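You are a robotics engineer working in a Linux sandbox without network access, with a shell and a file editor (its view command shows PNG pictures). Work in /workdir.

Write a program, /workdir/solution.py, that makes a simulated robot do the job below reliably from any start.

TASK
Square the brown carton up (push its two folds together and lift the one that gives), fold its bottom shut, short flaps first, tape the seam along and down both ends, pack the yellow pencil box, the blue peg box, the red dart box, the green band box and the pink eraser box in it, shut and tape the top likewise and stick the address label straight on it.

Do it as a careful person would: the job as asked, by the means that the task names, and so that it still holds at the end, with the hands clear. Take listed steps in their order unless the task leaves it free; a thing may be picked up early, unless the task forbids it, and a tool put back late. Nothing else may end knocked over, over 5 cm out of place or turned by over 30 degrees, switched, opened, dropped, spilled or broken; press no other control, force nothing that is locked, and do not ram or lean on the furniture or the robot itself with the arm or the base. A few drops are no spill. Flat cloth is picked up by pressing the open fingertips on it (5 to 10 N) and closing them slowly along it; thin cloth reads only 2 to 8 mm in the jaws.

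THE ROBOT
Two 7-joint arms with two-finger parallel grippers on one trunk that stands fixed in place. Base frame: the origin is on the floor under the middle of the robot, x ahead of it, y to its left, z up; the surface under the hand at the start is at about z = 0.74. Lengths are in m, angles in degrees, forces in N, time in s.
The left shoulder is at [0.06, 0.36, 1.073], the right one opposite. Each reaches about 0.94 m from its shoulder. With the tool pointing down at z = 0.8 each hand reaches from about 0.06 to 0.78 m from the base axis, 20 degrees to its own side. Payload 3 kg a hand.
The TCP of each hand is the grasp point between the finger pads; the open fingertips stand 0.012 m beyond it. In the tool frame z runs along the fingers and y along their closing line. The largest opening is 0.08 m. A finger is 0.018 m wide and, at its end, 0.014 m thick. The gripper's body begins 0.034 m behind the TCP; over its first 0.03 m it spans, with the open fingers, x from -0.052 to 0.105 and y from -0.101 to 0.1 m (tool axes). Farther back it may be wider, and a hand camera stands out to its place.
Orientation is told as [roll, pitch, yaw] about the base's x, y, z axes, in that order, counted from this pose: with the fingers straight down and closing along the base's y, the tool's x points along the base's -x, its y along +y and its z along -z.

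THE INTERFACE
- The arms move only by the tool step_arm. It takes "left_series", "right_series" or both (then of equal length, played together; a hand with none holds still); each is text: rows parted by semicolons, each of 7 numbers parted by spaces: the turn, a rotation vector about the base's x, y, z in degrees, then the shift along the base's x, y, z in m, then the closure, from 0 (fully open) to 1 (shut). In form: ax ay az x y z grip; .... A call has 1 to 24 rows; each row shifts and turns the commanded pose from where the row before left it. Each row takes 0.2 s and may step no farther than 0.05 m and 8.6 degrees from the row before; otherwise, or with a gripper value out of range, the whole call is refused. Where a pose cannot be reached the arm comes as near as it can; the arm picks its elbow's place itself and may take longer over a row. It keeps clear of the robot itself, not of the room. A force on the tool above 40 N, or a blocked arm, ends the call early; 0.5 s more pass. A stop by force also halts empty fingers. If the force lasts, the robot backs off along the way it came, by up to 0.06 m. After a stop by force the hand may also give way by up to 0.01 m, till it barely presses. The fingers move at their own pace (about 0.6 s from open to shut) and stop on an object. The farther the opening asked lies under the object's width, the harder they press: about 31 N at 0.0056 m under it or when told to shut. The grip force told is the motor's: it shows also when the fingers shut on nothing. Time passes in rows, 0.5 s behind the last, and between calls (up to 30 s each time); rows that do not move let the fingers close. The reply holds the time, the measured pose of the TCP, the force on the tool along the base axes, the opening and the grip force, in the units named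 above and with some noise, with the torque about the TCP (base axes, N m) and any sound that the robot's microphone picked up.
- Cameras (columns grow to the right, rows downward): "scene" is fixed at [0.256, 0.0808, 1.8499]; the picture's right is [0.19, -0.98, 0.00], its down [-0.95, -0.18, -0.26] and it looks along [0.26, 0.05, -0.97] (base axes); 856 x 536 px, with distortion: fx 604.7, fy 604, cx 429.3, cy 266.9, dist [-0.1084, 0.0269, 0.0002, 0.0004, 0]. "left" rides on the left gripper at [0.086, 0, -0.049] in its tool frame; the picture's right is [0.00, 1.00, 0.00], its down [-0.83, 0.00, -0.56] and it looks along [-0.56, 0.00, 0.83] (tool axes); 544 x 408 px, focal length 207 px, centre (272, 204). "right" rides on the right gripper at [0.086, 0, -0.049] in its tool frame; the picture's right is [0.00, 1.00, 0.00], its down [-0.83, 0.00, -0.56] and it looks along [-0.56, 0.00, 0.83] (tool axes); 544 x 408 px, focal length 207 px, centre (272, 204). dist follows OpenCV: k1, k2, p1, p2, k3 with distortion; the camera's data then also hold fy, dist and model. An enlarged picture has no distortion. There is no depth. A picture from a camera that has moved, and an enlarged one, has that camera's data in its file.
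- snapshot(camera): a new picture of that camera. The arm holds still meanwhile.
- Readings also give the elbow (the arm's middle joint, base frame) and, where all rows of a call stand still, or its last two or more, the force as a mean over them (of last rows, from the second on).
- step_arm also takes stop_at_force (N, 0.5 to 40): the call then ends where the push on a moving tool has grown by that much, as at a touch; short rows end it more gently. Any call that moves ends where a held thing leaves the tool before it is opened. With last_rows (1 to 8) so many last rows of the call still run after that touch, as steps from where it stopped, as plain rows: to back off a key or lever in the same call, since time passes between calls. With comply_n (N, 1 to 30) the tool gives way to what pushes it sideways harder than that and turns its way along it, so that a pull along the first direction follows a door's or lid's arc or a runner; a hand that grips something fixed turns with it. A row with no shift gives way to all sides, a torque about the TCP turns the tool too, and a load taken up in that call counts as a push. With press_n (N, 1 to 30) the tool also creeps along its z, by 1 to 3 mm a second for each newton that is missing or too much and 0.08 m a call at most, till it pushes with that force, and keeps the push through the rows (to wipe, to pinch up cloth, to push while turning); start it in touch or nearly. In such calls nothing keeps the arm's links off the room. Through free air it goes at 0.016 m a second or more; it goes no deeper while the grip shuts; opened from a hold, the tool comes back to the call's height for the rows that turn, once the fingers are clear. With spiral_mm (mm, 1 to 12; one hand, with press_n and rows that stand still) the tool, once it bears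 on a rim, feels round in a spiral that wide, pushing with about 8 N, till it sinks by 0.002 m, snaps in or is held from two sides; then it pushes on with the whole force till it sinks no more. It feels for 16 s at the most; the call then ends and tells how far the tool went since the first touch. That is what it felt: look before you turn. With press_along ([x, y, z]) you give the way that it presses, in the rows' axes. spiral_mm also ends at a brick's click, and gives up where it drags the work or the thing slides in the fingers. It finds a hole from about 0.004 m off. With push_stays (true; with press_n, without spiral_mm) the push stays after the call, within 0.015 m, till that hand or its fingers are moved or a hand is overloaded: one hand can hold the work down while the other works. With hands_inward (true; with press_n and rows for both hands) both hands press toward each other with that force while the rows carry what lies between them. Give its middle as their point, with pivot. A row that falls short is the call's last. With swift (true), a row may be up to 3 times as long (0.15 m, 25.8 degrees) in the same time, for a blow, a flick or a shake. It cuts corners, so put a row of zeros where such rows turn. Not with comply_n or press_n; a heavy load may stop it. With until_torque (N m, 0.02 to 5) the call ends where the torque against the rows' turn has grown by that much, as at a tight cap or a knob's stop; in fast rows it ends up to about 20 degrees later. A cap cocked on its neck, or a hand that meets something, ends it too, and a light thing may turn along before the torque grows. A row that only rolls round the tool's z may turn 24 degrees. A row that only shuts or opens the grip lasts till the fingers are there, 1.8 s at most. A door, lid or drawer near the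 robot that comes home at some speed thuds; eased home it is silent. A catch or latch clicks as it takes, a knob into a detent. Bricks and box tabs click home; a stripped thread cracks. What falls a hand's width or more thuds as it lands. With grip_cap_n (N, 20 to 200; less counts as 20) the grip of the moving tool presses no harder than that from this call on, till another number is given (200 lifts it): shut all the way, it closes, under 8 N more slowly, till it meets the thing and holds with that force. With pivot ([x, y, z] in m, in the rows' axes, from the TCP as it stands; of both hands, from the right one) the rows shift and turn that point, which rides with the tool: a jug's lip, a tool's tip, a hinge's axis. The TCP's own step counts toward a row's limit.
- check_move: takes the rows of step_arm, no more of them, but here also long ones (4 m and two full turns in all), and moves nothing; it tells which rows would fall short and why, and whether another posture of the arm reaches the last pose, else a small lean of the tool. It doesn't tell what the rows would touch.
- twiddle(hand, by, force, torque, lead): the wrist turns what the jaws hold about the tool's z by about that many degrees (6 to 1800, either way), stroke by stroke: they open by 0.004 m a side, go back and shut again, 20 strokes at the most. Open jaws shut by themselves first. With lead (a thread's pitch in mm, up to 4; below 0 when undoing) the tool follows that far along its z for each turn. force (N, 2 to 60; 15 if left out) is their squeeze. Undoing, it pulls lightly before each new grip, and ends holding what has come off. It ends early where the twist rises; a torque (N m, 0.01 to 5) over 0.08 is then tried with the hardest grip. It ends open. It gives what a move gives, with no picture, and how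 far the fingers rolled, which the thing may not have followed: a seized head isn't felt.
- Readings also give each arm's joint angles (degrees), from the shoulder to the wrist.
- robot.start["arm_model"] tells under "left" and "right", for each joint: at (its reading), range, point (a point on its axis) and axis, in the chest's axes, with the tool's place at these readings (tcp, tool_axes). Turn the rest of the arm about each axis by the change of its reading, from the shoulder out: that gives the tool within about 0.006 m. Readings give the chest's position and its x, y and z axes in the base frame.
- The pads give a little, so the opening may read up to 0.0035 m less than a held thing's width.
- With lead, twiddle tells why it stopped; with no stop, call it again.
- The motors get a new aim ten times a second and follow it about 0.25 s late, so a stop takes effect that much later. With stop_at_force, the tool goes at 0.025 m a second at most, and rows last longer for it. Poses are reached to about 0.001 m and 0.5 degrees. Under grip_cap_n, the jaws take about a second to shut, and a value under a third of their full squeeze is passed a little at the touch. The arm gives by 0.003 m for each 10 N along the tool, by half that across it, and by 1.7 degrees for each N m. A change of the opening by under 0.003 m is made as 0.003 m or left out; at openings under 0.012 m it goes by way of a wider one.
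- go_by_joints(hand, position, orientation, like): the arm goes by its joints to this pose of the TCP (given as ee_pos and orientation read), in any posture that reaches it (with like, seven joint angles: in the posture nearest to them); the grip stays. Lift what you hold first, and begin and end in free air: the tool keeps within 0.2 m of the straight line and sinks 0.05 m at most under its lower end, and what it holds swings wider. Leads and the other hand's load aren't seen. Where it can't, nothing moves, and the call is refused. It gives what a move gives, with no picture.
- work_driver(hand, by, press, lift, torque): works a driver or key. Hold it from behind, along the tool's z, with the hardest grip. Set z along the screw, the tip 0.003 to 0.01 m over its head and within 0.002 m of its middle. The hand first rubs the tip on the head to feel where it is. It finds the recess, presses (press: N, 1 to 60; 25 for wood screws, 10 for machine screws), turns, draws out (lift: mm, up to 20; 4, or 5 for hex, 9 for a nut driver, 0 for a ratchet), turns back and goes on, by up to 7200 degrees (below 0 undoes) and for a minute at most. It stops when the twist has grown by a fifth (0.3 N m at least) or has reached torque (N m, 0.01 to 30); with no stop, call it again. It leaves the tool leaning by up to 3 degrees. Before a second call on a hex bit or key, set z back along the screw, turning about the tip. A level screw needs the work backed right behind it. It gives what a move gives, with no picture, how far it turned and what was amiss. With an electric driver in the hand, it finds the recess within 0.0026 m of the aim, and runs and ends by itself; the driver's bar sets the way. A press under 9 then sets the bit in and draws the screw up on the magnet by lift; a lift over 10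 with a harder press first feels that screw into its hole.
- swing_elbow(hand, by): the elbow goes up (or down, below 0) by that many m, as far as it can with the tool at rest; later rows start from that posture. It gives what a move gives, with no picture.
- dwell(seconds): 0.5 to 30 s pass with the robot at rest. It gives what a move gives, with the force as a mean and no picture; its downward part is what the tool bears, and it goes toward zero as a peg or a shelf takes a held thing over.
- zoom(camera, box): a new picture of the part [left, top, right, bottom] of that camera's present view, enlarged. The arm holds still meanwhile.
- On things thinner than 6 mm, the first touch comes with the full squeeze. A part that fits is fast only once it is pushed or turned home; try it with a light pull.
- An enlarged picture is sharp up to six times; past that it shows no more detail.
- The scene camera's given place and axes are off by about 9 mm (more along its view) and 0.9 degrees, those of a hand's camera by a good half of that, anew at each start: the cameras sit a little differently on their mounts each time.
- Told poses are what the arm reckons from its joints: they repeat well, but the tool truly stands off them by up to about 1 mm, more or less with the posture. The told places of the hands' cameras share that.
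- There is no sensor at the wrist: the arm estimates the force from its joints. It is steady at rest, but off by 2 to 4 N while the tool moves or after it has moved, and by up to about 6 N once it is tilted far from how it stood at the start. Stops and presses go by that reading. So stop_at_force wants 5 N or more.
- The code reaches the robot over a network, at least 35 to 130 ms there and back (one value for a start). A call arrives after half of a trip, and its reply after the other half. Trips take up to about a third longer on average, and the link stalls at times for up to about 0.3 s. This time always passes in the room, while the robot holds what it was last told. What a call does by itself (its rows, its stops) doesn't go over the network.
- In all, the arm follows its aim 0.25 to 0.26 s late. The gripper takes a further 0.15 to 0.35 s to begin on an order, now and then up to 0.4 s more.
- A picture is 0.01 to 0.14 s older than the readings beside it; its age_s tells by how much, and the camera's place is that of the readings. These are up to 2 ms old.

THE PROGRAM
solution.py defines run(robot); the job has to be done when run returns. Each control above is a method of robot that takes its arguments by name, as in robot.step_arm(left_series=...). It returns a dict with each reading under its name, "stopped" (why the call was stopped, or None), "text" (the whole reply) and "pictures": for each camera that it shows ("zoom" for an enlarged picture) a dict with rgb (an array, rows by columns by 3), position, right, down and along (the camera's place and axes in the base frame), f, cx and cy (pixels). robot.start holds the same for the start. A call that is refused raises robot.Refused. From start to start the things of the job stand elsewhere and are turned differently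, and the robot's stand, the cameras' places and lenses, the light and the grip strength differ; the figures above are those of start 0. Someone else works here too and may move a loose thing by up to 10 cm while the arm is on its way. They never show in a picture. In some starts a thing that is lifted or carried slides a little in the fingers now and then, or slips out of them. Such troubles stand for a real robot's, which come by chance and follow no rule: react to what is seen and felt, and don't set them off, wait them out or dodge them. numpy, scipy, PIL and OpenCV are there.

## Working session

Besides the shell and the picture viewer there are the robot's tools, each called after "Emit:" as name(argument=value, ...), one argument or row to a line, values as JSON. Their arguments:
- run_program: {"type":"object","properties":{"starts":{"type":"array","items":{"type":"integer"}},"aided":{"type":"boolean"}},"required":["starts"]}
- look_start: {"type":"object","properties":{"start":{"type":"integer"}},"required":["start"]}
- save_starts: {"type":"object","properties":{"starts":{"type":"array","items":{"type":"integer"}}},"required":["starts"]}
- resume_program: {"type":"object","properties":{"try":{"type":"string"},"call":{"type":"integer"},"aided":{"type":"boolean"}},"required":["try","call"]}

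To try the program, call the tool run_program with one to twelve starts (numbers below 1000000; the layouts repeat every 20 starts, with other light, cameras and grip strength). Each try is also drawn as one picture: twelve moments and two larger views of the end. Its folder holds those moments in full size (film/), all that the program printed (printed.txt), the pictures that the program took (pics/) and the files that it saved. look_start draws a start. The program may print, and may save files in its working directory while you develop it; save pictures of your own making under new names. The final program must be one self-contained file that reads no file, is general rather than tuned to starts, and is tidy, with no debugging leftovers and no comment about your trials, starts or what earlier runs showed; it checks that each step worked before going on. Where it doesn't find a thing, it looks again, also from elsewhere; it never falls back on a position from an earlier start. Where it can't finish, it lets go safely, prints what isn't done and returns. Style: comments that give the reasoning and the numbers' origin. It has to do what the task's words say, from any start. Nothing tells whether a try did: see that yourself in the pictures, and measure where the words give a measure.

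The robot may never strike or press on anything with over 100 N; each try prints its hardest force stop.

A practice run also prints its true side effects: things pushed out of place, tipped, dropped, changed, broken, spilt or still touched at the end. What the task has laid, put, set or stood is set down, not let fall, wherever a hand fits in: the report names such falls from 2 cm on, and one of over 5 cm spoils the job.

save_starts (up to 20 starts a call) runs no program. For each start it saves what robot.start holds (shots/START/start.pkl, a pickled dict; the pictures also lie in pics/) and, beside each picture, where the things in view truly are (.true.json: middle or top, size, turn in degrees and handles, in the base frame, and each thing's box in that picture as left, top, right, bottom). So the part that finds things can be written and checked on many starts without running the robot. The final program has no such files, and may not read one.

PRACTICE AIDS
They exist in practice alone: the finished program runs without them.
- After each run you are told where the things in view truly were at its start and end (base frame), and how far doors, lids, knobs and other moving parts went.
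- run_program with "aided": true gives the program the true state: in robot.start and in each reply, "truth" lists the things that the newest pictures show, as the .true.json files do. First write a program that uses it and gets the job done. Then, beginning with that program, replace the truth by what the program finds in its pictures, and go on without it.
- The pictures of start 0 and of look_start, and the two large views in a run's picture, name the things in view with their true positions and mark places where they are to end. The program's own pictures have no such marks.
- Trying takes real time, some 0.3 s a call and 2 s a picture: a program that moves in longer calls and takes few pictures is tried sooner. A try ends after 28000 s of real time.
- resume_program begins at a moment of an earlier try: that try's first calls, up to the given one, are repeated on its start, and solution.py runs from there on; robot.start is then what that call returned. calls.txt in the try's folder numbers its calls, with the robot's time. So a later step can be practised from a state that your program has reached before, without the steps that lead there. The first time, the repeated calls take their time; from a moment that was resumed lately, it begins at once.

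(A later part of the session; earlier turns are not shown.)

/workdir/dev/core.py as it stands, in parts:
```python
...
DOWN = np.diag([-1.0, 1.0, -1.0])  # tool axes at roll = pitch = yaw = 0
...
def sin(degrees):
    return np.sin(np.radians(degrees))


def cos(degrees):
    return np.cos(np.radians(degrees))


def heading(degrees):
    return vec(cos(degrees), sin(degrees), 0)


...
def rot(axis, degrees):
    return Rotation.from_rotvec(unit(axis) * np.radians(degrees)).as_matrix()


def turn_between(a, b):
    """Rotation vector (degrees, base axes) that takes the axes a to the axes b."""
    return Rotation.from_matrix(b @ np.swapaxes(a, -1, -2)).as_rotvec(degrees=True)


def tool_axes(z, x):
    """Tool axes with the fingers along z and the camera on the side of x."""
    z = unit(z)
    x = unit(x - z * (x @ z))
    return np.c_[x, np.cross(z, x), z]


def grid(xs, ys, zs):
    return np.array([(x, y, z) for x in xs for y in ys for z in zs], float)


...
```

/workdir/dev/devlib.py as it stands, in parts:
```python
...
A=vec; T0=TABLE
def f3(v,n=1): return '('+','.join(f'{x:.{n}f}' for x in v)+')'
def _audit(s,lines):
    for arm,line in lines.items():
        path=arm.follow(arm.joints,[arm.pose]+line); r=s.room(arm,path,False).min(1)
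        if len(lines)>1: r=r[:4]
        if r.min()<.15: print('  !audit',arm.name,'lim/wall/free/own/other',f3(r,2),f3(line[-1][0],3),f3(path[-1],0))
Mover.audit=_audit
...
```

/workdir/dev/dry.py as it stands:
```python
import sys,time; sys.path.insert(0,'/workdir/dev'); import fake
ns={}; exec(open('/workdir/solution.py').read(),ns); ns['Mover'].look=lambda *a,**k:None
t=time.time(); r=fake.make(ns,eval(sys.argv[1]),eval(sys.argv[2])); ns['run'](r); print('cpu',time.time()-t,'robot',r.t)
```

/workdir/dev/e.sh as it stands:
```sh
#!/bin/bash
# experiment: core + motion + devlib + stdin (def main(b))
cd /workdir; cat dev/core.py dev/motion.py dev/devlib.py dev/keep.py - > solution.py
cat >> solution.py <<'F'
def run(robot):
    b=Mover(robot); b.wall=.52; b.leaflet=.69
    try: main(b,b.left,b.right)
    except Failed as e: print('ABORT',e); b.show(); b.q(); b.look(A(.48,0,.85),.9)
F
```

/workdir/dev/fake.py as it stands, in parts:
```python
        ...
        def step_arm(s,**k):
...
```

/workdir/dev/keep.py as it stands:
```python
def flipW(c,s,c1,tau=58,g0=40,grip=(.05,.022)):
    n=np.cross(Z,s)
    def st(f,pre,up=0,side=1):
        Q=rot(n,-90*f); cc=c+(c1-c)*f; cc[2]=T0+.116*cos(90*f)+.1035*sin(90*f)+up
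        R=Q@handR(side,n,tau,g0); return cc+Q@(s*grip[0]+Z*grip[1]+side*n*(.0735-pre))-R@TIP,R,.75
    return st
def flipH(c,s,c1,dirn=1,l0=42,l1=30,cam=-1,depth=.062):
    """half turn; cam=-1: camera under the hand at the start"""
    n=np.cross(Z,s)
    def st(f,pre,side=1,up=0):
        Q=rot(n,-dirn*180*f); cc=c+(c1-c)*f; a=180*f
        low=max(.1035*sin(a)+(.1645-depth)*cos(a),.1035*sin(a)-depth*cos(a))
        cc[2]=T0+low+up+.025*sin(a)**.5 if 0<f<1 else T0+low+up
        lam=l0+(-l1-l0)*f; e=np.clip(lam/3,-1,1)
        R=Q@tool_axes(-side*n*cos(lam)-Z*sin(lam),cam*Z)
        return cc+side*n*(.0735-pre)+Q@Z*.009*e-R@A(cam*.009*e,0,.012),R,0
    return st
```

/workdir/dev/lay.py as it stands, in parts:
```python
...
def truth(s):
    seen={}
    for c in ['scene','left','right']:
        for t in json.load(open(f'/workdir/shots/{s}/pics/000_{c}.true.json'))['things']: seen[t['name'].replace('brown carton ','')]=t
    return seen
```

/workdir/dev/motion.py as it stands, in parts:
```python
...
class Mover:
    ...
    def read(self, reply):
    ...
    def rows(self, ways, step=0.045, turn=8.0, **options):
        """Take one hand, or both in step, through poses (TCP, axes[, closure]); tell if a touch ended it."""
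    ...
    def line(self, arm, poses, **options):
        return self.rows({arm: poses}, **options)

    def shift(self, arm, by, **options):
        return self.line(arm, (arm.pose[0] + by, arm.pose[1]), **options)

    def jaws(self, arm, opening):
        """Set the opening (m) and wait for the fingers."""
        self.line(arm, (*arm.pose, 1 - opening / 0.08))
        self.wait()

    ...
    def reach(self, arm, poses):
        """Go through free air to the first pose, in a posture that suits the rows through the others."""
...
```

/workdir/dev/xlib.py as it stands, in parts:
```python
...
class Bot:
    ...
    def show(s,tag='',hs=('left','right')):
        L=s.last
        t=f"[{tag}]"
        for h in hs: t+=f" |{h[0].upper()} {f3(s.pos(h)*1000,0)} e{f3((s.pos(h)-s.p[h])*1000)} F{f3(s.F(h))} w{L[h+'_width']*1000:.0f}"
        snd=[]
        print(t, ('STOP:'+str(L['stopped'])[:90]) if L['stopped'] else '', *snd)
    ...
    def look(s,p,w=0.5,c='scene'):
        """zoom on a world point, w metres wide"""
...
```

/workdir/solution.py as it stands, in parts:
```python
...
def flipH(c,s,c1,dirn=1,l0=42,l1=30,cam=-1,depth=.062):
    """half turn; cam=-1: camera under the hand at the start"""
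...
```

```bash
cd /workdir && dev/e.sh <<'E'
def main(b,L,Rr):
    c=A(.468,.069,.856); s=heading(176)
    def to(f,pre,up=0,step=.015,g=0,**k): b.rows({a:(*st(f,pre,a.sign,up)[:2],g) for a in b.arms},step=step,**k)
    b.blocks['carton']=(c-A(.11,.08,.2),c+A(.11,.08,.05))
    st=flipH(c,s,c,l0=32,cam=1,depth=.05)
    for arm in b.arms: b.reach(arm,[st(0,-.05,arm.sign,.1),st(0,0,arm.sign)])
    del b.blocks['carton']
    to(0,-.02,0,step=.03)
    def rep(t): b.show(t); b.look(c,.4)
    to(0,0,0,step=.01); to(0,.006,0,step=.005); rep('press')
    to(0,.006,-.012,step=.004); rep('down12'); to(0,.006,0,step=.004); rep('back'); to(0,.006,.004,step=.001); rep('slow4'); to(0,.006,.04,step=.04); rep('fast')
    to(0,-.005,.04); to(0,-.005,0); to(0,0.001,0)
    row='0 0 0 0 0 0 0'; up='0 0 0 0 0 .01 0'
    r=b.read(b.robot.step_arm(left_series=';'.join([row]*4+[up]*3),right_series=';'.join([row]*4+[up]*3),press_n=12,hands_inward=True)); print(r['text'][:300]); rep('inward')
E
```

```text
(no output)
```

Emit:
resume_program(
  try="050_start8",
  call=148,
  aided=true,
)

```text
start 8: the program ran to its end; ended at 230 s after 21 calls; force stops 0; side effects: kit carton is still touched; kit carton back is still touched; picture: runs/054_start8/film.png
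truly, at the start (base frame, m): brown carton middle [0.478, 0.02, 0.742], turned -90.0 degrees; yellow pencil box middle [0.41, 0.441, 0.754], turned 4.0 degrees; brown carton inside top [0.438, 0.02, 0.813], turned -90.0 degrees; blue peg box middle [0.413, 0.356, 0.76], turned 4.0 degrees; red dart box middle [0.422, 0.272, 0.755], turned 4.0 degrees; green band box middle [0.521, 0.415, 0.761], turned 4.0 degrees; pink eraser box middle [0.528, 0.315, 0.757], turned 4.0 degrees; address label middle [0.522, -0.485, 0.815], turned -90.0 degrees; brown carton back top flap middle [0.559, -0.12, 0.751], turned to 0.0 degrees (shut 90.0, open 0.0); brown carton front top flap middle [0.559, 0.02, 0.742], turned to 0.0 degrees (shut 90.0, open 0.0); brown carton left top flap middle [0.555, 0.05, 0.748], turned to 0.0 degrees (shut 90.0, open 0.0); brown carton back wall middle [0.478, -0.12, 0.751], turned to 178.0 degrees (shut 90.0, open 0.0); brown carton left wall middle [0.478, 0.05, 0.748], turned to 2.0 degrees (shut 90.0, open 0.0); carton leaflet middle [0.788, -0.055, 0.873], turned -90.0 degrees; brown carton back bottom flap middle [0.397, -0.12, 0.751], turned to 0.0 degrees (shut 90.0, open 0.0); brown carton front bottom flap middle [0.397, 0.02, 0.742], turned to 0.0 degrees (shut 90.0, open 0.0)
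truly, at the end (base frame, m): brown carton middle [0.472, 0.141, 0.857], turned 176.0 degrees; yellow pencil box middle [0.41, 0.441, 0.754], turned 4.0 degrees; brown carton inside top [0.467, 0.069, 0.896], turned 176.0 degrees; blue peg box middle [0.413, 0.356, 0.76], turned 4.0 degrees; red dart box middle [0.422, 0.272, 0.755], turned 4.0 degrees; green band box middle [0.521, 0.415, 0.761], turned 4.0 degrees; pink eraser box middle [0.528, 0.315, 0.757], turned 4.0 degrees; address label middle [0.522, -0.485, 0.815], turned -90.0 degrees; brown carton back wall middle [0.461, -0.003, 0.856], turned to 90.4 degrees (shut 90.0, open 0.0); brown carton front bottom flap middle [0.469, 0.105, 0.902], turned to 90.2 degrees (shut 90.0, open 0.0); brown carton back bottom flap middle [0.464, 0.033, 0.902], turned to 90.1 degrees (shut 90.0, open 0.0); brown carton left bottom flap middle [0.533, 0.065, 0.898], turned to 89.9 degrees (shut 90.0, open 0.0); brown carton right bottom flap middle [0.401, 0.073, 0.898], turned to 89.9 degrees (shut 90.0, open 0.0); brown carton back top flap middle [0.461, -0.002, 0.775], turned to 0.7 degrees (shut 90.0, open 0.0); brown carton front top flap middle [0.472, 0.14, 0.775], turned to 0.9 degrees (shut 90.0, open 0.0); brown carton left wall middle [0.568, 0.062, 0.856], turned to 89.6 degrees (shut 90.0, open 0.0)
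truly, parts that move: brown carton back top flap turns from 90 (shut) to 0 (open) degrees: 0 at the start, 0 to 0.7 on the way, 0.7 at the end; brown carton front top flap turns from 90 (shut) to 0 (open) degrees: 0 at the start, 0 to 1 on the way, 0.9 at the end; brown carton left top flap turns from 90 (shut) to 0 (open) degrees: 0 at the start, 0 to 0 on the way, 0 at the end; brown carton back wall turns from 90 (shut) to 0 (open) degrees: 178 at the start, 90.4 to 178 on the way, 90.4 at the end; brown carton left wall turns from 90 (shut) to 0 (open) degrees: 2 at the start, 2 to 89.6 on the way, 89.6 at the end; brown carton back bottom flap turns from 90 (shut) to 0 (open) degrees: 0 at the start, 0 to 90.1 on the way, 90.1 at the end; brown carton front bottom flap turns from 90 (shut) to 0 (open) degrees: 0 at the start, 0 to 90.3 on the way, 90.2 at the end; brown carton right bottom flap turns from 90 (shut) to 0 (open) degrees: 90 at the start, 89.9 to 90 on the way, 89.9 at the end
  !way right (89,-4,-64,146,91,45,43) (80,-3,-54,146,91,46,43)
[press] |L (475,157,863) e(1.0,5.6,0.5) F(1.7,13.1,-0.3) w80.1 |R (463,-19,862) e(1.0,-5.9,-0.5) F(1.5,-9.2,-1.0) w79.9
    {} [[0.473, 0.14, 0.857], 176.0, 90]
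[down12] |L (475,157,851) e(1.2,6.2,1.0) F(2.5,14.1,0.0) w80.1 |R (462,-19,850) e(0.1,-5.5,-0.4) F(-0.2,-11.9,0.2) w79.9
    {} [[0.473, 0.141, 0.856], 176.0, 90]
[back] |L (476,157,862) e(1.7,6.0,-0.0) F(2.6,13.3,-2.0) w80.1 |R (462,-19,862) e(0.3,-5.8,-0.7) F(-0.9,-11.3,-1.0) w79.9
    {} [[0.473, 0.141, 0.856], 176.0, 90]
[slow4] |L (475,157,866) e(1.6,5.5,-0.2) F(2.0,12.5,-2.0) w80.1 |R (462,-19,865) e(0.1,-6.2,-0.8) F(-1.1,-10.3,-1.6) w79.9
    {} [[0.473, 0.14, 0.856], 176.0, 90]
[fast] |L (476,157,902) e(1.7,5.6,0.3) F(2.2,12.2,-1.7) w80.1 |R (463,-18,902) e(0.5,-5.3,-0.5) F(0.7,-12.8,-0.5) w79.9
    {} [[0.473, 0.141, 0.857], 176.0, 90]
time: 230.0
left_ee_pos: [0.4752, 0.157, 0.8925]
left_orientation: [0.2, 57.6, 86.4]
left_ft_force: [2.2, 13.8, -1.5]
left_moment: [-0.14, -0.13, -0.17]
left_width: 0.0801
left_gripper_force: 0.1
left_joint angles: [-105.5, -23.5, 113.8, 142.6, 89.6, 77.7, 30.4]
left_elbow: [0.175, 0.229, 1.3499]
ri
[inward] |L (475,157,892) e(1.1,0.8,30.3) F(2.2,13.8,-1.5) w80.1 |R (463,-19,892) e(0.7,-0.9,29.3) F(-0.9,-12.5,-1.8) w79.9
    {} [[0.472, 0.141, 0.857], 176.0, 90]
```

```bash
cd /workdir && dev/e.sh <<'E'
def main(b,L,Rr):
    c=A(.468,.069,.856); s=heading(176); n=np.cross(Z,s)
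    def st(side,pre,d,lam,pit):
        e=np.clip(lam/3,-1,1); R=rot(n,pit)@tool_axes(-side*n*cos(lam)-Z*sin(lam),Z)
        return c+Z*.014+d+side*n*(.0735-pre)-R@A(.009*e,0,.012),R,1
    def to(*a,step=.01): b.rows({h:st(h.sign,*a) for h in b.arms},step=step)
    b.blocks['carton']=(c-A(.11,.08,.2),c+A(.11,.08,.05)); O=0*Z
    for arm in b.arms: b.jaws(arm,0); b.reach(arm,[st(arm.sign,-.05,Z*.1,32,0),st(arm.sign,0,O,32,0),st(arm.sign,0,O,0,0),st(arm.sign,0,O,0,-70)])
    del b.blocks['carton']
    to(-.02,O,32,0,step=.03)
    def rep(t): b.show(t); b.look(c,.4)
    for lam,pit in((32,0),(10,0),(0,0),(32,-70)):
        to(-.008,O,lam,pit); to(.006,O,lam,pit,step=.005)
        to(.006,s*.015,lam,pit); rep((lam,pit,'side')); to(.006,O,lam,pit); to(.006,Z*.015,lam,pit); rep('up'); to(.006,O,lam,pit); to(-.008,O,lam,pit)
E
```

```text
(no output)
```

Emit:
resume_program(
  try="050_start8",
  call=148,
  aided=true,
)

```text
start 8: the program ran to its end; ended at 253 s after 45 calls; force stops 0; side effects: none; picture: runs/055_start8/film.png
truly, at the start (base frame, m): brown carton middle [0.478, 0.02, 0.742], turned -90.0 degrees; yellow pencil box middle [0.41, 0.441, 0.754], turned 4.0 degrees; brown carton inside top [0.438, 0.02, 0.813], turned -90.0 degrees; blue peg box middle [0.413, 0.356, 0.76], turned 4.0 degrees; red dart box middle [0.422, 0.272, 0.755], turned 4.0 degrees; green band box middle [0.521, 0.415, 0.761], turned 4.0 degrees; pink eraser box middle [0.528, 0.315, 0.757], turned 4.0 degrees; address label middle [0.522, -0.485, 0.815], turned -90.0 degrees; brown carton back top flap middle [0.559, -0.12, 0.751], turned to 0.0 degrees (shut 90.0, open 0.0); brown carton front top flap middle [0.559, 0.02, 0.742], turned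 to 0.0 degrees (shut 90.0, open 0.0); brown carton left top flap middle [0.555, 0.05, 0.748], turned to 0.0 degrees (shut 90.0, open 0.0); brown carton back wall middle [0.478, -0.12, 0.751], turned to 178.0 degrees (shut 90.0, open 0.0); brown carton left wall middle [0.478, 0.05, 0.748], turned to 2.0 degrees (shut 90.0, open 0.0); carton leaflet middle [0.788, -0.055, 0.873], turned -90.0 degrees; brown carton back bottom flap middle [0.397, -0.12, 0.751], turned to 0.0 degrees (shut 90.0, open 0.0); brown carton front bottom flap middle [0.397, 0.02, 0.742], turned to 0.0 degrees (shut 90.0, open 0.0)
truly, at the end (base frame, m): brown carton middle [0.472, 0.141, 0.856], turned 177.0 degrees; yellow pencil box middle [0.41, 0.441, 0.754], turned 4.0 degrees; brown carton inside top [0.468, 0.069, 0.896], turned 177.0 degrees; blue peg box middle [0.413, 0.356, 0.76], turned 4.0 degrees; red dart box middle [0.422, 0.272, 0.755], turned 4.0 degrees; green band box middle [0.521, 0.415, 0.761], turned 4.0 degrees; pink eraser box middle [0.528, 0.315, 0.757], turned 4.0 degrees; address label middle [0.522, -0.485, 0.815], turned -90.0 degrees; brown carton back wall middle [0.463, -0.002, 0.856], turned to 90.4 degrees (shut 90.0, open 0.0); brown carton front bottom flap middle [0.47, 0.105, 0.902], turned to 90.2 degrees (shut 90.0, open 0.0); brown carton back bottom flap middle [0.465, 0.033, 0.902], turned to 90.0 degrees (shut 90.0, open 0.0); brown carton front top flap middle [0.472, 0.141, 0.775], turned to 0.7 degrees (shut 90.0, open 0.0); brown carton back top flap middle [0.463, -0.002, 0.775], turned to 0.7 degrees (shut 90.0, open 0.0); brown carton right bottom flap middle [0.401, 0.073, 0.898], turned to 89.8 degrees (shut 90.0, open 0.0); brown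 carton left bottom flap middle [0.534, 0.066, 0.898], turned to 89.8 degrees (shut 90.0, open 0.0); brown carton right wall middle [0.366, 0.075, 0.856], turned to 89.6 degrees (shut 90.0, open 0.0)
truly, parts that move: brown carton back top flap turns from 90 (shut) to 0 (open) degrees: 0 at the start, 0 to 1 on the way, 0.7 at the end; brown carton front top flap turns from 90 (shut) to 0 (open) degrees: 0 at the start, 0 to 1 on the way, 0.7 at the end; brown carton left top flap turns from 90 (shut) to 0 (open) degrees: 0 at the start, 0 to 0 on the way, 0 at the end; brown carton back wall turns from 90 (shut) to 0 (open) degrees: 178 at the start, 90.4 to 178 on the way, 90.4 at the end; brown carton left wall turns from 90 (shut) to 0 (open) degrees: 2 at the start, 2 to 89.6 on the way, 89.6 at the end; brown carton back bottom flap turns from 90 (shut) to 0 (open) degrees: 0 at the start, 0 to 90.1 on the way, 90 at the end; brown carton front bottom flap turns from 90 (shut) to 0 (open) degrees: 0 at the start, 0 to 90.3 on the way, 90.2 at the end; brown carton right bottom flap turns from 90 (shut) to 0 (open) degrees: 90 at the start, 89.8 to 90 on the way, 89.8 at the end

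[up] |L (475,156,878) e(1.6,6.1,-0.6) F(2.3,13.9,-3.2) w0.0 |R (463,-18,876) e(0.4,-6.1,-2.2) F(1.2,-10.8,-2.9) w0.0
    {} [[0.474, 0.141, 0.871], 176.0, 90]
  !audit left lim/wall/free/own/other (1.82,0.48,0.07,6.73) (0.475,0.162,0.870) (-9,30,7,135,83,88,15)
  !audit right lim/wall/free/own/other (1.83,21.29,0.07,5.91) (0.461,-0.024,0.870) (-38,50,56,136,94,50,5)
  !audit left lim/wall/free/own/other (1.92,0.48,0.07,6.79) (0.474,0.148,0.870) (-8,30,8,136,84,87,15)
  !audit right lim/wall/free/own/other (1.88,20.73,0.06,6.05) (0.462,-0.010,0.870) (-36,51,56,135,95,49,4)
  !audit left lim/wall/free/own/other (1.80,0.58,0.07,6.50) (0.459,0.149,0.870) (-8,29,8,138,84,87,13)
  !audit right lim/wall/free/own/other (1.84,20.69,0.07,5.93) (0.447,-0.009,0.870) (-37,51,57,137,97,49,2)
[(0, 0, 'side')] |L (462,156,870) e(2.9,6.6,-0.1) F(4.4,15.5,0.3) w0.0 |R (449,-15,870) e(1.2,-5.6,-0.3) F(1.7,-11.5,2.7) w0.0
    {} [[0.459, 0.142, 0.856], 177.0, 90]
  !audit left lim/wall/free/own/other (1.81,0.57,0.07,6.51) (0.474,0.148,0.870) (-8,30,8,136,84,87,15)
  !audit right lim/wall/free/own/other (1.82,20.71,0.06,5.89) (0.462,-0.010,0.870) (-36,51,56,135,96,49,4)
  !audit left lim/wall/free/own/other (1.87,0.56,0.08,6.75) (0.474,0.148,0.885) (-8,28,8,137,85,87,16)
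  !audit right lim/wall/free/own/other (1.88,20.73,0.07,6.04) (0.462,-0.010,0.885) (-37,49,58,136,96,49,5)
[up] |L (476,155,884) e(2.3,7.0,-0.9) F(3.1,14.2,-2.7) w0.0 |R (462,-15,883) e(-0.1,-5.1,-2.0) F(1.1,-12.9,-2.0) w0.0
    {} [[0.473, 0.142, 0.87], 176.0, 90]
  !audit left lim/wall/free/own/other (1.88,0.62,0.07,6.75) (0.474,0.148,0.870) (-8,30,8,136,84,87,15)
  !audit right lim/wall/free/own/other (1.87,20.73,0.07,5.99) (0.462,-0.010,0.870) (-36,51,56,135,96,49,4)
  !audit left lim/wall/free/own/other (1.93,0.45,0.07,6.77) (0.475,0.162,0.870) (-9,30,7,135,83,88,15)
  !audit right lim/wall/free/own/other (1.88,20.93,0.06,6.04) (0.461,-0.024,0.870) (-38,51,56,136,94,49,5)
  !audit left lim/wall/free/own/other (1.14,0.47,0.10,6.75) (0.474,0.165,0.870) (0,34,2,119,56,94,96)
  !audit right lim/wall/free/own/other (0.68,21.29,0.07,6.03) (0.460,-0.027,0.870) (-25,43,45,125,58,62,105)
[(32, -70, 'side')] |L (460,158,870) e(2.6,6.1,0.5) F(3.4,15.7,-1.1) w0.0 |R (448,-18,870) e(2.0,-5.4,0.2) F(3.1,-12.1,1.5) w0.0
    {} [[0.459, 0.142, 0.856], 177.0, 90]
[up] |L (476,158,884) e(3.2,6.2,-0.2) F(2.7,15.4,-3.3) w0.0 |R (462,-18,884) e(0.9,-5.3,-1.0) F(-0.3,-12.4,-0.8) w0.0
    {} [[0.474, 0.142, 0.871], 176.0, 90]
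```

```bash
cd /workdir && grep -v audit runs/055_start8/printed.txt | head -12; python3 - <<'E'
s=open('/workdir/dev/devlib.py').read()
s=s.replace("if r.min()<.15: print(","if r.min()<.0 and getattr(s,'warned',0)<6: s.warned=getattr(s,'warned',0)+1; print(")
open('/workdir/dev/devlib.py','w').write(s)
E
```

```text
  !plan left (0.07,0.07,0.07) (-2,-2,3,145,68,67,41)
  !plan right (0.07,0.07,0.07) (-53,-12,76,147,97,59,45)
[(32, 0, 'side')] |L (460,159,869) e(1.5,6.4,0.4) F(3.7,14.4,-0.4) w0.0 |R (448,-18,868) e(0.5,-5.4,-1.0) F(1.2,-12.5,0.1) w0.0
    {} [[0.473, 0.141, 0.856], 176.0, 90]
[up] |L (475,158,884) e(1.3,6.3,0.3) F(2.2,14.3,-1.6) w0.0 |R (463,-19,883) e(1.0,-5.4,-1.0) F(0.4,-11.6,0.8) w0.0
    {} [[0.473, 0.141, 0.857], 176.0, 90]
[(10, 0, 'side')] |L (461,157,864) e(2.0,6.1,0.5) F(3.1,15.3,-0.7) w0.0 |R (448,-16,862) e(0.2,-5.9,-0.7) F(-0.4,-12.0,-0.5) w0.0
    {} [[0.459, 0.142, 0.856], 176.0, 90]
[up] |L (475,156,878) e(1.6,6.1,-0.6) F(2.3,13.9,-3.2) w0.0 |R (463,-18,876) e(0.4,-6.1,-2.2) F(1.2,-10.8,-2.9) w0.0
    {} [[0.474, 0.141, 0.871], 176.0, 90]
[(0, 0, 'side')] |L (462,156,870) e(2.9,6.6,-0.1) F(4.4,15.5,0.3) w0.0 |R (449,-15,870) e(1.2,-5.6,-0.3) F(1.7,-11.5,2.7) w0.0
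    {} [[0.459, 0.142, 0.856], 177.0, 90]
```

```bash
cd /workdir && dev/e.sh <<'E'
def main(b,L,Rr):
    c=A(.468,.069,.856); s=heading(176); n=np.cross(Z,s)
    def st(side,pre,d,lam,pit):
        e=np.clip(lam/3,-1,1); R=rot(n,pit)@tool_axes(-side*n*cos(lam)-Z*sin(lam),Z)
        return c+Z*.014+d+side*n*(.0735-pre)-R@A(.009*e,0,.012),R,1
    def to(*a,step=.01): b.rows({h:st(h.sign,*a) for h in b.arms},step=step)
    b.blocks['carton']=(c-A(.11,.08,.2),c+A(.11,.08,.05)); O=0*Z
    for arm in b.arms: b.jaws(arm,0); b.reach(arm,[st(arm.sign,-.05,Z*.1,32,0),st(arm.sign,0,O,32,0),st(arm.sign,0,O,0,0),st(arm.sign,0,O,0,-70)])
    del b.blocks['carton']
    to(-.02,O,32,0,step=.03)
    for lam,pit in((32,-70),(32,0),(32,-5),(32,-20),(32,-40),(32,-55),(45,-70),(32,40),(20,0),(15,0),(10,0),(32,0)):
        to(-.008,O,lam,pit); to(.006,O,lam,pit,step=.005)
        to(.006,s*.01,lam,pit); print(lam,pit,f3(L.force),end=''); b.look(c,.2); to(.006,O,lam,pit); to(-.008,O,lam,pit)
E
```

```text
(no output)
```

Emit:
resume_program(
  try="050_start8",
  call=148,
  aided=true,
)

```text
start 8: the program ran to its end; ended at 286 s after 81 calls; force stops 0; side effects: none; picture: runs/056_start8/film.png
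truly, at the start (base frame, m): brown carton middle [0.478, 0.02, 0.742], turned -90.0 degrees; yellow pencil box middle [0.41, 0.441, 0.754], turned 4.0 degrees; brown carton inside top [0.438, 0.02, 0.813], turned -90.0 degrees; blue peg box middle [0.413, 0.356, 0.76], turned 4.0 degrees; red dart box middle [0.422, 0.272, 0.755], turned 4.0 degrees; green band box middle [0.521, 0.415, 0.761], turned 4.0 degrees; pink eraser box middle [0.528, 0.315, 0.757], turned 4.0 degrees; address label middle [0.522, -0.485, 0.815], turned -90.0 degrees; brown carton back top flap middle [0.559, -0.12, 0.751], turned to 0.0 degrees (shut 90.0, open 0.0); brown carton front top flap middle [0.559, 0.02, 0.742], turned to 0.0 degrees (shut 90.0, open 0.0); brown carton left top flap middle [0.555, 0.05, 0.748], turned to 0.0 degrees (shut 90.0, open 0.0); brown carton back wall middle [0.478, -0.12, 0.751], turned to 178.0 degrees (shut 90.0, open 0.0); brown carton left wall middle [0.478, 0.05, 0.748], turned to 2.0 degrees (shut 90.0, open 0.0); carton leaflet middle [0.788, -0.055, 0.873], turned -90.0 degrees; brown carton back bottom flap middle [0.397, -0.12, 0.751], turned to 0.0 degrees (shut 90.0, open 0.0); brown carton front bottom flap middle [0.397, 0.02, 0.742], turned to 0.0 degrees (shut 90.0, open 0.0)
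truly, at the end (base frame, m): brown carton middle [0.468, 0.141, 0.856], turned 176.0 degrees; yellow pencil box middle [0.41, 0.441, 0.754], turned 4.0 degrees; brown carton inside top [0.463, 0.069, 0.896], turned 176.0 degrees; blue peg box middle [0.413, 0.356, 0.76], turned 4.0 degrees; red dart box middle [0.422, 0.272, 0.755], turned 4.0 degrees; green band box middle [0.521, 0.415, 0.761], turned 4.0 degrees; pink eraser box middle [0.528, 0.315, 0.757], turned 4.0 degrees; brown carton back wall middle [0.457, -0.002, 0.856], turned to 90.4 degrees (shut 90.0, open 0.0); brown carton back bottom flap middle [0.459, 0.033, 0.902], turned to 89.9 degrees (shut 90.0, open 0.0); brown carton front bottom flap middle [0.465, 0.105, 0.902], turned to 90.1 degrees (shut 90.0, open 0.0); brown carton front top flap middle [0.468, 0.141, 0.775], turned to 0.4 degrees (shut 90.0, open 0.0); brown carton back top flap middle [0.457, -0.002, 0.775], turned to 0.0 degrees (shut 90.0, open 0.0); brown carton left bottom flap middle [0.528, 0.064, 0.898], turned to 89.8 degrees (shut 90.0, open 0.0); brown carton right bottom flap middle [0.396, 0.074, 0.898], turned to 89.8 degrees (shut 90.0, open 0.0); brown carton left wall middle [0.564, 0.061, 0.856], turned to 89.6 degrees (shut 90.0, open 0.0); brown carton right wall middle [0.361, 0.077, 0.856], turned to 89.6 degrees (shut 90.0, open 0.0)
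truly, parts that move: brown carton back top flap turns from 90 (shut) to 0 (open) degrees: 0 at the start, -2.8 to 0.8 on the way, 0 at the end; brown carton front top flap turns from 90 (shut) to 0 (open) degrees: 0 at the start, 0 to 1 on the way, 0.4 at the end; brown carton left top flap turns from 90 (shut) to 0 (open) degrees: 0 at the start, 0 to 0 on the way, 0 at the end; brown carton back wall turns from 90 (shut) to 0 (open) degrees: 178 at the start, 90.4 to 178 on the way, 90.4 at the end; brown carton left wall turns from 90 (shut) to 0 (open) degrees: 2 at the start, 2 to 89.6 on the way, 89.6 at the end; brown carton back bottom flap turns from 90 (shut) to 0 (open) degrees: 0 at the start, 0 to 90.1 on the way, 89.9 at the end; brown carton front bottom flap turns from 90 (shut) to 0 (open) degrees: 0 at the start, 0 to 90.3 on the way, 90.1 at the end; brown carton right bottom flap turns from 90 (shut) to 0 (open) degrees: 90 at the start, 89.8 to 90 on the way, 89.8 at the end
  !plan left (0.07,0.07,0.07) (-2,-2,3,145,68,67,41)
  !plan right (0.07,0.07,0.07) (-53,-12,76,147,97,59,45)
32 -70 (3.6,15.7,-0.9)    {} [[0.465, 0.142, 0.856], 176.0, 90]
32 0 (2.4,13.8,-0.9)    {} [[0.474, 0.141, 0.856], 176.0, 90]
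32 -5 (2.9,13.3,-0.4)    {} [[0.474, 0.141, 0.857], 176.0, 90]
32 -20 (3.9,13.6,-1.3)    {} [[0.474, 0.141, 0.856], 176.0, 90]
32 -40 (2.1,15.5,-1.3)    {} [[0.474, 0.141, 0.856], 176.0, 90]
32 -55 (3.9,15.9,-2.0)    {} [[0.474, 0.141, 0.856], 176.0, 90]
45 -70 (5.8,16.9,5.6)    {} [[0.464, 0.142, 0.856], 178.0, 90]
32 40 (3.4,15.9,0.2)    {} [[0.468, 0.141, 0.856], 176.0, 90]
20 0 (2.8,15.4,0.4)    {} [[0.468, 0.141, 0.856], 176.0, 90]
15 0 (2.7,16.6,-0.6)    {} [[0.459, 0.142, 0.856], 176.0, 90]
10 0 (4.2,14.7,-1.3)    {} [[0.46, 0.142, 0.856], 176.0, 90]
32 0 (4.0,15.7,-0.4)    {} [[0.468, 0.141, 0.856], 176.0, 90]
```

```bash
cd /workdir
cat >> dev/keep.py <<'E'
def tumble(c0,B0,c1,B1,ends,clear,N=13):
    """(centre, rotation) along a turn; ends = extent along B's third axis"""
    w=turn_between(B0,B1); corners=grid((-.1035,.1035),(-.0735,.0735),ends)@B0.T; o=[]
    for f in np.linspace(0,1,N):
        Q=Rotation.from_rotvec(w*f,degrees=True).as_matrix(); c=c0+(c1-c0)*f
        c[2]=T0-(corners@Q.T)[:,2].min()+clear*min(1,4*f,4*(1-f)+.1); o.append((c,Q))
    return o
def quarter(b,c,s,c1,s1):
    n=np.cross(Z,s); B0=np.c_[s,n,Z]; n1=np.cross(Z,s1); B1=np.c_[Z,n1,-s1]
    way=tumble(c,B0,c1,B1,(-.1155,.049),.02)
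    def P(arm,k,pre,up=0):
        cc,Q=way[k]; R=Q@rot(n,25)@tool_axes(-arm.sign*n*cos(8)-Z*sin(8),Z)
        return cc+Q@(s*.035+Z*.005+arm.sign*n*(.0735-pre))-R@A(.009,0,.012)+Z*up,R,.3
    b.blocks['carton']=(c-A(.11,.08,.2),c+A(.11,.08,.05))
    for arm in b.arms: b.reach(arm,[P(arm,0,-.04,.1)]+[P(arm,k,0) for k in(0,4,8,12)]+[P(arm,12,-.04,.1)])
    del b.blocks['carton']; b.q()
    def to(*a,**k): b.rows({h:P(h,*a) for h in b.arms},**k)
    to(0,-.025); to(0,.007,step=.008); b.show('press')
    b.rows({h:[P(h,k,.007) for k in range(1,13)] for h in b.arms},step=.02); b.show('turned'); b.look(c,.6)
    to(12,-.025,step=.01); to(12,-.04,.1); b.q()
def standup(b,c,B0,c1,B1,ends,eps=35):
    """B0: s (pointing up), n, u (toward the robot); the left hand pinches the right long flap"""
    s,n,u=B0.T; L=b.left; g=c+n*.07175+u*.1075+s*.045; R=tool_axes(-u*cos(eps)-s*sin(eps),s*cos(eps)-u*sin(eps))
    way=[(cc+Q@(g-c),Q@R) for cc,Q in tumble(c,B0,c1,B1,ends,.008,16)]
    b.blocks['carton']=(c-A(.12,.08,.2),c+A(.12,.08,.11))
    b.reach(L,[(g+u*.06+Z*.1,R),(g+u*.04,R)]+way[::3]); b.q(); del b.blocks['carton']
    b.line(L,[(g+u*.04,R,.55),(g,R)],step=.025); b.jaws(L,0); b.show('pinch',L)
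    b.line(L,way[1:],step=.03); b.show('stood',L); b.jaws(L,.03); b.shift(L,Z*.06)
E
dev/e.sh <<'E'
def main(b,L,Rr):
    c=A(.468,.069,.856); s=heading(176); s1=heading(180); c1=A(.52,.04,.8435)
    quarter(b,c,s,c1,s1); b.reach(Rr,(A(.42,-.3,1.05),DOWN)); b.look(c1,.6)
    n=np.cross(Z,s1)
    standup(b,c1,np.c_[Z,-n,s1]@np.diag([1,-1,1]),A(.48,.05,0),np.c_[-s1,n,Z],(-.049,.1155)); b.look(c1,.6); b.q()
E
python3 dev/dry.py "[5,-31,4,153,2,59,-83]" "[-7,-6,10,150,2,44,2]"
```

```text
  !plan left (0.30,0.36,0.36) (-17,7,12,149,81,85,-1)
  !plan right (0.36,0.36,0.36) (-19,5,40,153,112,70,-5)
   q (-17,7,12,149,81,85,-1) (-19,5,40,153,112,70,-5)
  !audit left lim/wall/free/own/other (1.25,-0.08,0.36,5.41) (0.444,0.183,0.854) (-15,26,12,143,83,79,-13)
  !audit left lim/wall/free/own/other (1.52,-0.08,0.36,5.93) (0.442,0.151,0.854) (-13,26,15,144,87,77,-13)
[press] |L (442,151,854) e(-0.0,-0.0,0.0) F(0.0,0.0,0.0) w56.0 |R (431,-8,854) e(0.0,0.0,0.0) F(0.0,0.0,0.0) w56.0
[turned] |L (518,120,877) e(-0.0,-0.0,0.0) F(0.0,0.0,0.0) w56.0 |R (518,-40,877) e(-0.0,0.0,0.0) F(0.0,0.0,0.0) w56.0
   q (-15,17,14,132,78,88,96) (-26,21,37,131,83,76,97)
   q (-0,-13,63,147,-75,38,-53) (9,-31,1,153,1,59,9)
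[pinch] |L (412,-32,889) e(-0.0,0.0,0.0) F(0.0,0.0,0.0) w0.0
[stood] |L (525,-22,897) e(-0.0,0.0,0.0) F(0.0,0.0,0.0) w0.0
   q (-12,57,66,85,-23,92,-124) (9,-31,1,153,1,59,9)
cpu 0.7159206867218018 robot 32.824225438149234
```

Emit:
resume_program(
  try="050_start8",
  call=148,
  aided=true,
)

```text
start 8: the program ran to its end; ended at 248 s after 24 calls; force stops 0; side effects: none; picture: runs/057_start8/film.png
truly, at the start (base frame, m): brown carton middle [0.478, 0.02, 0.742], turned -90.0 degrees; yellow pencil box middle [0.41, 0.441, 0.754], turned 4.0 degrees; brown carton inside top [0.438, 0.02, 0.813], turned -90.0 degrees; blue peg box middle [0.413, 0.356, 0.76], turned 4.0 degrees; red dart box middle [0.422, 0.272, 0.755], turned 4.0 degrees; green band box middle [0.521, 0.415, 0.761], turned 4.0 degrees; pink eraser box middle [0.528, 0.315, 0.757], turned 4.0 degrees; address label middle [0.522, -0.485, 0.815], turned -90.0 degrees; brown carton back top flap middle [0.559, -0.12, 0.751], turned to 0.0 degrees (shut 90.0, open 0.0); brown carton front top flap middle [0.559, 0.02, 0.742], turned to 0.0 degrees (shut 90.0, open 0.0); brown carton left top flap middle [0.555, 0.05, 0.748], turned to 0.0 degrees (shut 90.0, open 0.0); brown carton back wall middle [0.478, -0.12, 0.751], turned to 178.0 degrees (shut 90.0, open 0.0); brown carton left wall middle [0.478, 0.05, 0.748], turned to 2.0 degrees (shut 90.0, open 0.0); carton leaflet middle [0.788, -0.055, 0.873], turned -90.0 degrees; brown carton back bottom flap middle [0.397, -0.12, 0.751], turned to 0.0 degrees (shut 90.0, open 0.0); brown carton front bottom flap middle [0.397, 0.02, 0.742], turned to 0.0 degrees (shut 90.0, open 0.0)
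truly, at the end (base frame, m): brown carton middle [0.479, 0.122, 0.787], turned 0.0 degrees; yellow pencil box middle [0.41, 0.441, 0.754], turned 4.0 degrees; brown carton inside top [0.479, 0.051, 0.748], turned 0.0 degrees; blue peg box middle [0.413, 0.356, 0.76], turned 4.0 degrees; red dart box middle [0.422, 0.272, 0.755], turned 4.0 degrees; green band box middle [0.521, 0.415, 0.761], turned 4.0 degrees; pink eraser box middle [0.528, 0.315, 0.757], turned 4.0 degrees; address label middle [0.522, -0.485, 0.815], turned -90.0 degrees; brown carton back top flap middle [0.48, -0.022, 0.869], turned to -0.5 degrees (shut 90.0, open 0.0); brown carton right top flap middle [0.581, 0.051, 0.865], turned to 0.4 degrees (shut 90.0, open 0.0); brown carton front top flap middle [0.479, 0.122, 0.869], turned to 1.1 degrees (shut 90.0, open 0.0); brown carton back wall middle [0.48, -0.021, 0.787], turned to 90.4 degrees (shut 90.0, open 0.0); brown carton left top flap middle [0.378, 0.05, 0.865], turned to 0.1 degrees (shut 90.0, open 0.0); brown carton right wall middle [0.581, 0.051, 0.787], turned to 89.6 degrees (shut 90.0, open 0.0); brown carton back bottom flap middle [0.48, 0.014, 0.742], turned to 90.1 degrees (shut 90.0, open 0.0); brown carton right bottom flap middle [0.546, 0.05, 0.746], turned to 89.9 degrees (shut 90.0, open 0.0)
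truly, parts that move: brown carton back top flap turns from 90 (shut) to 0 (open) degrees: 0 at the start, -0.5 to 0.6 on the way, -0.5 at the end; brown carton front top flap turns from 90 (shut) to 0 (open) degrees: 0 at the start, 0 to 1.1 on the way, 1.1 at the end; brown carton left top flap turns from 90 (shut) to 0 (open) degrees: 0 at the start, 0 to 0.1 on the way, 0.1 at the end; brown carton back wall turns from 90 (shut) to 0 (open) degrees: 178 at the start, 90.4 to 178 on the way, 90.4 at the end; brown carton left wall turns from 90 (shut) to 0 (open) degrees: 2 at the start, 2 to 89.6 on the way, 89.6 at the end; brown carton back bottom flap turns from 90 (shut) to 0 (open) degrees: 0 at the start, 0 to 90.1 on the way, 90.1 at the end; brown carton front bottom flap turns from 90 (shut) to 0 (open) degrees: 0 at the start, 0 to 90.3 on the way, 90.2 at the end; brown carton right bottom flap turns from 90 (shut) to 0 (open) degrees: 90 at the start, 89.9 to 90 on the way, 89.9 at the end
  !plan left (0.20,0.36,0.36) (-18,7,13,149,81,84,-1)
  !plan right (0.36,0.36,0.36) (-19,5,39,153,112,70,-5)
  !way right (-19,5,39,153,112,70,-5) (-14,5,34,153,112,70,-5)
   q (-18,7,13,149,81,85,-1) (-14,5,34,153,112,70,-5)
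  !audit left lim/wall/free/own/other (1.26,-0.17,0.36,5.40) (0.444,0.183,0.854) (-16,26,13,143,82,78,-13)
  !audit left lim/wall/free/own/other (1.52,-0.14,0.36,5.92) (0.442,0.151,0.854) (-14,26,16,144,87,76,-13)
[press] |L (443,158,854) e(0.9,7.6,0.2) F(1.9,17.8,0.4) w55.9 |R (431,-15,854) e(0.1,-6.5,-0.3) F(-0.4,-14.9,3.9) w55.9
[turned] |L (520,127,876) e(1.9,7.6,-1.1) F(2.5,14.7,-2.3) w55.9 |R (520,-46,877) e(2.0,-6.0,-0.8) F(0.1,-11.7,-0.9) w55.9
    {} [[0.523, 0.113, 0.844], -39.0, 90]
   q (-15,17,14,132,78,88,96) (-22,20,32,131,84,77,97)
    {} [[0.52, 0.112, 0.844], -90.0, 90]
   q (-2,-14,64,147,-75,37,-53) (8,-31,1,152,1,59,9)
[pinch] |L (412,-32,889) e(-0.1,-0.1,0.3) F(2.9,-0.4,-0.1) w3.2
[stood] |L (525,-21,898) e(-0.4,0.9,0.2) F(0.3,-0.2,-1.0) w3.2
    {} [[0.479, 0.122, 0.787], 0.0, 90]
   q (-13,57,67,85,-24,92,-124) (8,-31,1,152,1,59,9)
```

```bash
cd /workdir && python3 dev/mont.py last 3 530 -3:
```

```text
/workdir/runs/057_start8 3 (1590, 332)
```

View /workdir/pics/m.png

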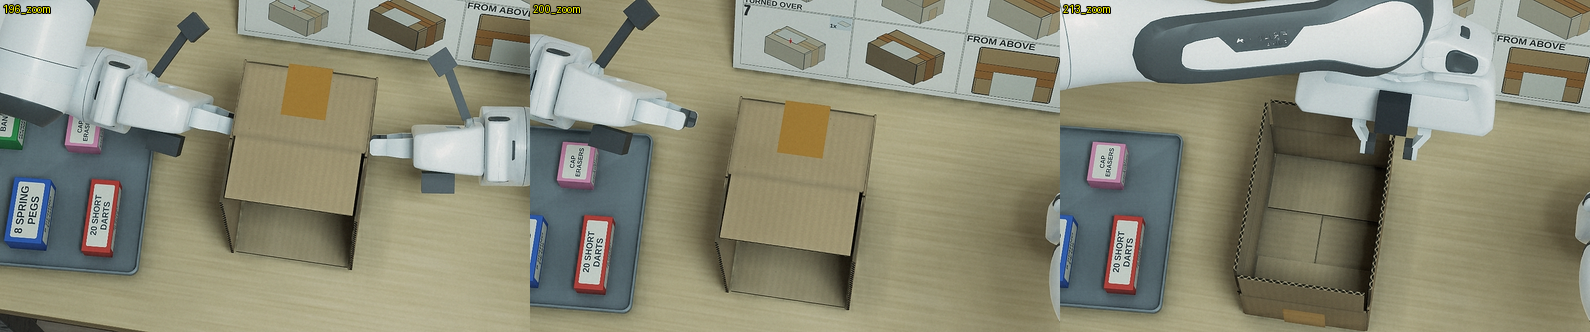

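```bash
cd /workdir
cat dev/lay.py | head -30; python3 dev/lay.py | head -50; python3 - <<'E'
import json,glob
for i in range(20):
    T={}
    for f in glob.glob(f'/workdir/shots/{i}/pics/*.true.json'):
        d=json.load(open(f)); d=d if isinstance(d,list) else d.get('things',d)
        for t in d: T[t['name']]=t
    print(i,' '.join(f"{k[:3]}({v['centre'][0]:.2f},{v['centre'][1]:.3f},{v['yaw']:.0f})" for k,v in sorted(T.items()) if k.endswith('box')))
print(T['red dart box'] if 'red dart box' in T else T)
E
```

```text
import json,numpy as np
def truth(s):
    seen={}
    for c in ['scene','left','right']:
        for t in json.load(open(f'/workdir/shots/{s}/pics/000_{c}.true.json'))['things']: seen[t['name'].replace('brown carton ','')]=t
    return seen
0 blu(0.46,0.472,28) gre(0.53,0.569,28) pin(0.58,0.481,28) red(0.50,0.398,28) yel(0.42,0.548,28)
1 blu(0.60,0.331,99) gre(0.53,0.434,99) pin(0.63,0.449,99) red(0.68,0.347,99) yel(0.51,0.321,99)
2 blu(0.74,0.520,-101) gre(0.77,0.400,-101) pin(0.67,0.420,-101) red(0.66,0.534,-101) yel(0.82,0.501,-101)
3 blu(0.61,0.434,-175) gre(0.51,0.374,-175) pin(0.50,0.473,-175) red(0.60,0.519,-175) yel(0.62,0.349,-175)
4 blu(0.55,0.418,65) gre(0.55,0.541,65) pin(0.64,0.499,65) red(0.62,0.385,65) yel(0.47,0.457,65)
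5 blu(0.57,0.333,58) gre(0.58,0.454,58) pin(0.67,0.401,58) red(0.64,0.290,58) yel(0.49,0.380,58)
6 blu(0.55,0.352,-2) gre(0.67,0.398,-2) pin(0.66,0.298,-2) red(0.55,0.267,-2) yel(0.56,0.437,-2)
7 blu(0.57,0.367,102) gre(0.50,0.466,102) pin(0.59,0.487,102) red(0.65,0.388,102) yel(0.48,0.352,102)
8 blu(0.41,0.356,4) gre(0.52,0.415,4) pin(0.53,0.315,4) red(0.42,0.272,4) yel(0.41,0.441,4)
9 blu(0.53,0.372,-157) gre(0.45,0.281,-157) pin(0.41,0.373,-157) red(0.50,0.448,-157) yel(0.56,0.292,-157)
10 blu(0.61,0.385,178) gre(0.50,0.340,178) pin(0.50,0.439,178) red(0.61,0.470,178) yel(0.61,0.300,178)
11 blu(0.56,0.376,-102) gre(0.59,0.256,-102) pin(0.49,0.277,-102) red(0.48,0.391,-102) yel(0.65,0.355,-102)
12 blu(0.59,0.316,135) gre(0.48,0.359,135) pin(0.55,0.430,135) red(0.65,0.379,135) yel(0.53,0.258,135)
13 blu(0.60,0.394,-155) gre(0.53,0.300,-155) pin(0.48,0.391,-155) red(0.57,0.469,-155) yel(0.64,0.315,-155)
14 blu(0.52,0.295,51) gre(0.55,0.414,51) pin(0.62,0.351,51) red(0.58,0.244,51) yel(0.45,0.350,51)
15 blu(0.53,0.385,25) gre(0.61,0.477,25) pin(0.65,0.386,25) red(0.57,0.309,25) yel(0.49,0.463,25)
16 blu(0.56,0.351,-9) gre(0.68,0.383,-9) pin(0.67,0.284,-9) red(0.56,0.267,-9) yel(0.58,0.435,-9)
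17 blu(0.44,0.369,-26) gre(0.56,0.365,-26) pin(0.52,0.275,-26) red(0.40,0.291,-26) yel(0.48,0.444,-26)
18 blu(0.35,0.319,8) gre(0.46,0.383,8) pin(0.47,0.284,8) red(0.36,0.235,8) yel(0.34,0.403,8)
19 blu(0.73,0.358,93) gre(0.67,0.467,93) pin(0.77,0.472,93) red(0.81,0.365,93) yel(0.64,0.357,93)
{'name': 'red dart box', 'centre': [0.81, 0.365, 0.755], 'size': [0.09, 0.034, 0.022], 'yaw': 93.0, 'tilt': 0, 'foot_top_z': [0.744, 0.766], 'box': [205, 267, 250, 286]}
```

```bash
cd /workdir && dev/e.sh <<'E'
def main(b,L,Rr):
    c=A(.479,.051,.7875); s=heading(180); n=np.cross(Z,s)
    b.blocks['carton']=(c-A(.11,.08,.2),c+A(.11,.08,.12))
    p=A(.422,.272,.766); R=tool_axes(-Z,heading(184))
    b.jaws(L,.06); b.reach(L,[(p+Z*.2,R),(p,R),(p+Z*.2,R),(c+Z*.1,R)]); b.q(); del b.blocks['carton']
    b.line(L,(p,R)); b.jaws(L,0); b.show('got',L); R=tool_axes(-Z,s)
    b.line(L,[(p+Z*.2,R),(c+Z*.18+n*.03,R),(c+Z*.088+n*.03,R)]); b.look(c,.4); b.jaws(L,.05); b.show('dropped',L); b.shift(L,Z*.1); b.look(c,.4)
    print([(k,v['centre']) for k,v in b.truth.items() if 'box' in k])
    # outward range of the left long flap: edge press
    b.jaws(L,0); H=c-n*.07+Z*.047
    def P(a): return H+.07*(-n*sin(a)+Z*cos(a))-Z*min(.003,.0012/np.tan(np.radians(max(a,1))))+Z*.012+n*.004,R
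    b.line(L,(P(0)[0]+Z*.02,R))
    for a in(0,10,20,35,50,70,90):
        b.line(L,P(a),step=.01); b.show(a,L); b.look(c,.4)
    b.line(L,[P(70),P(50),P(35)],step=.02); b.shift(L,Z*.1); b.look(c,.4)
E
```

```text
(no output)
```

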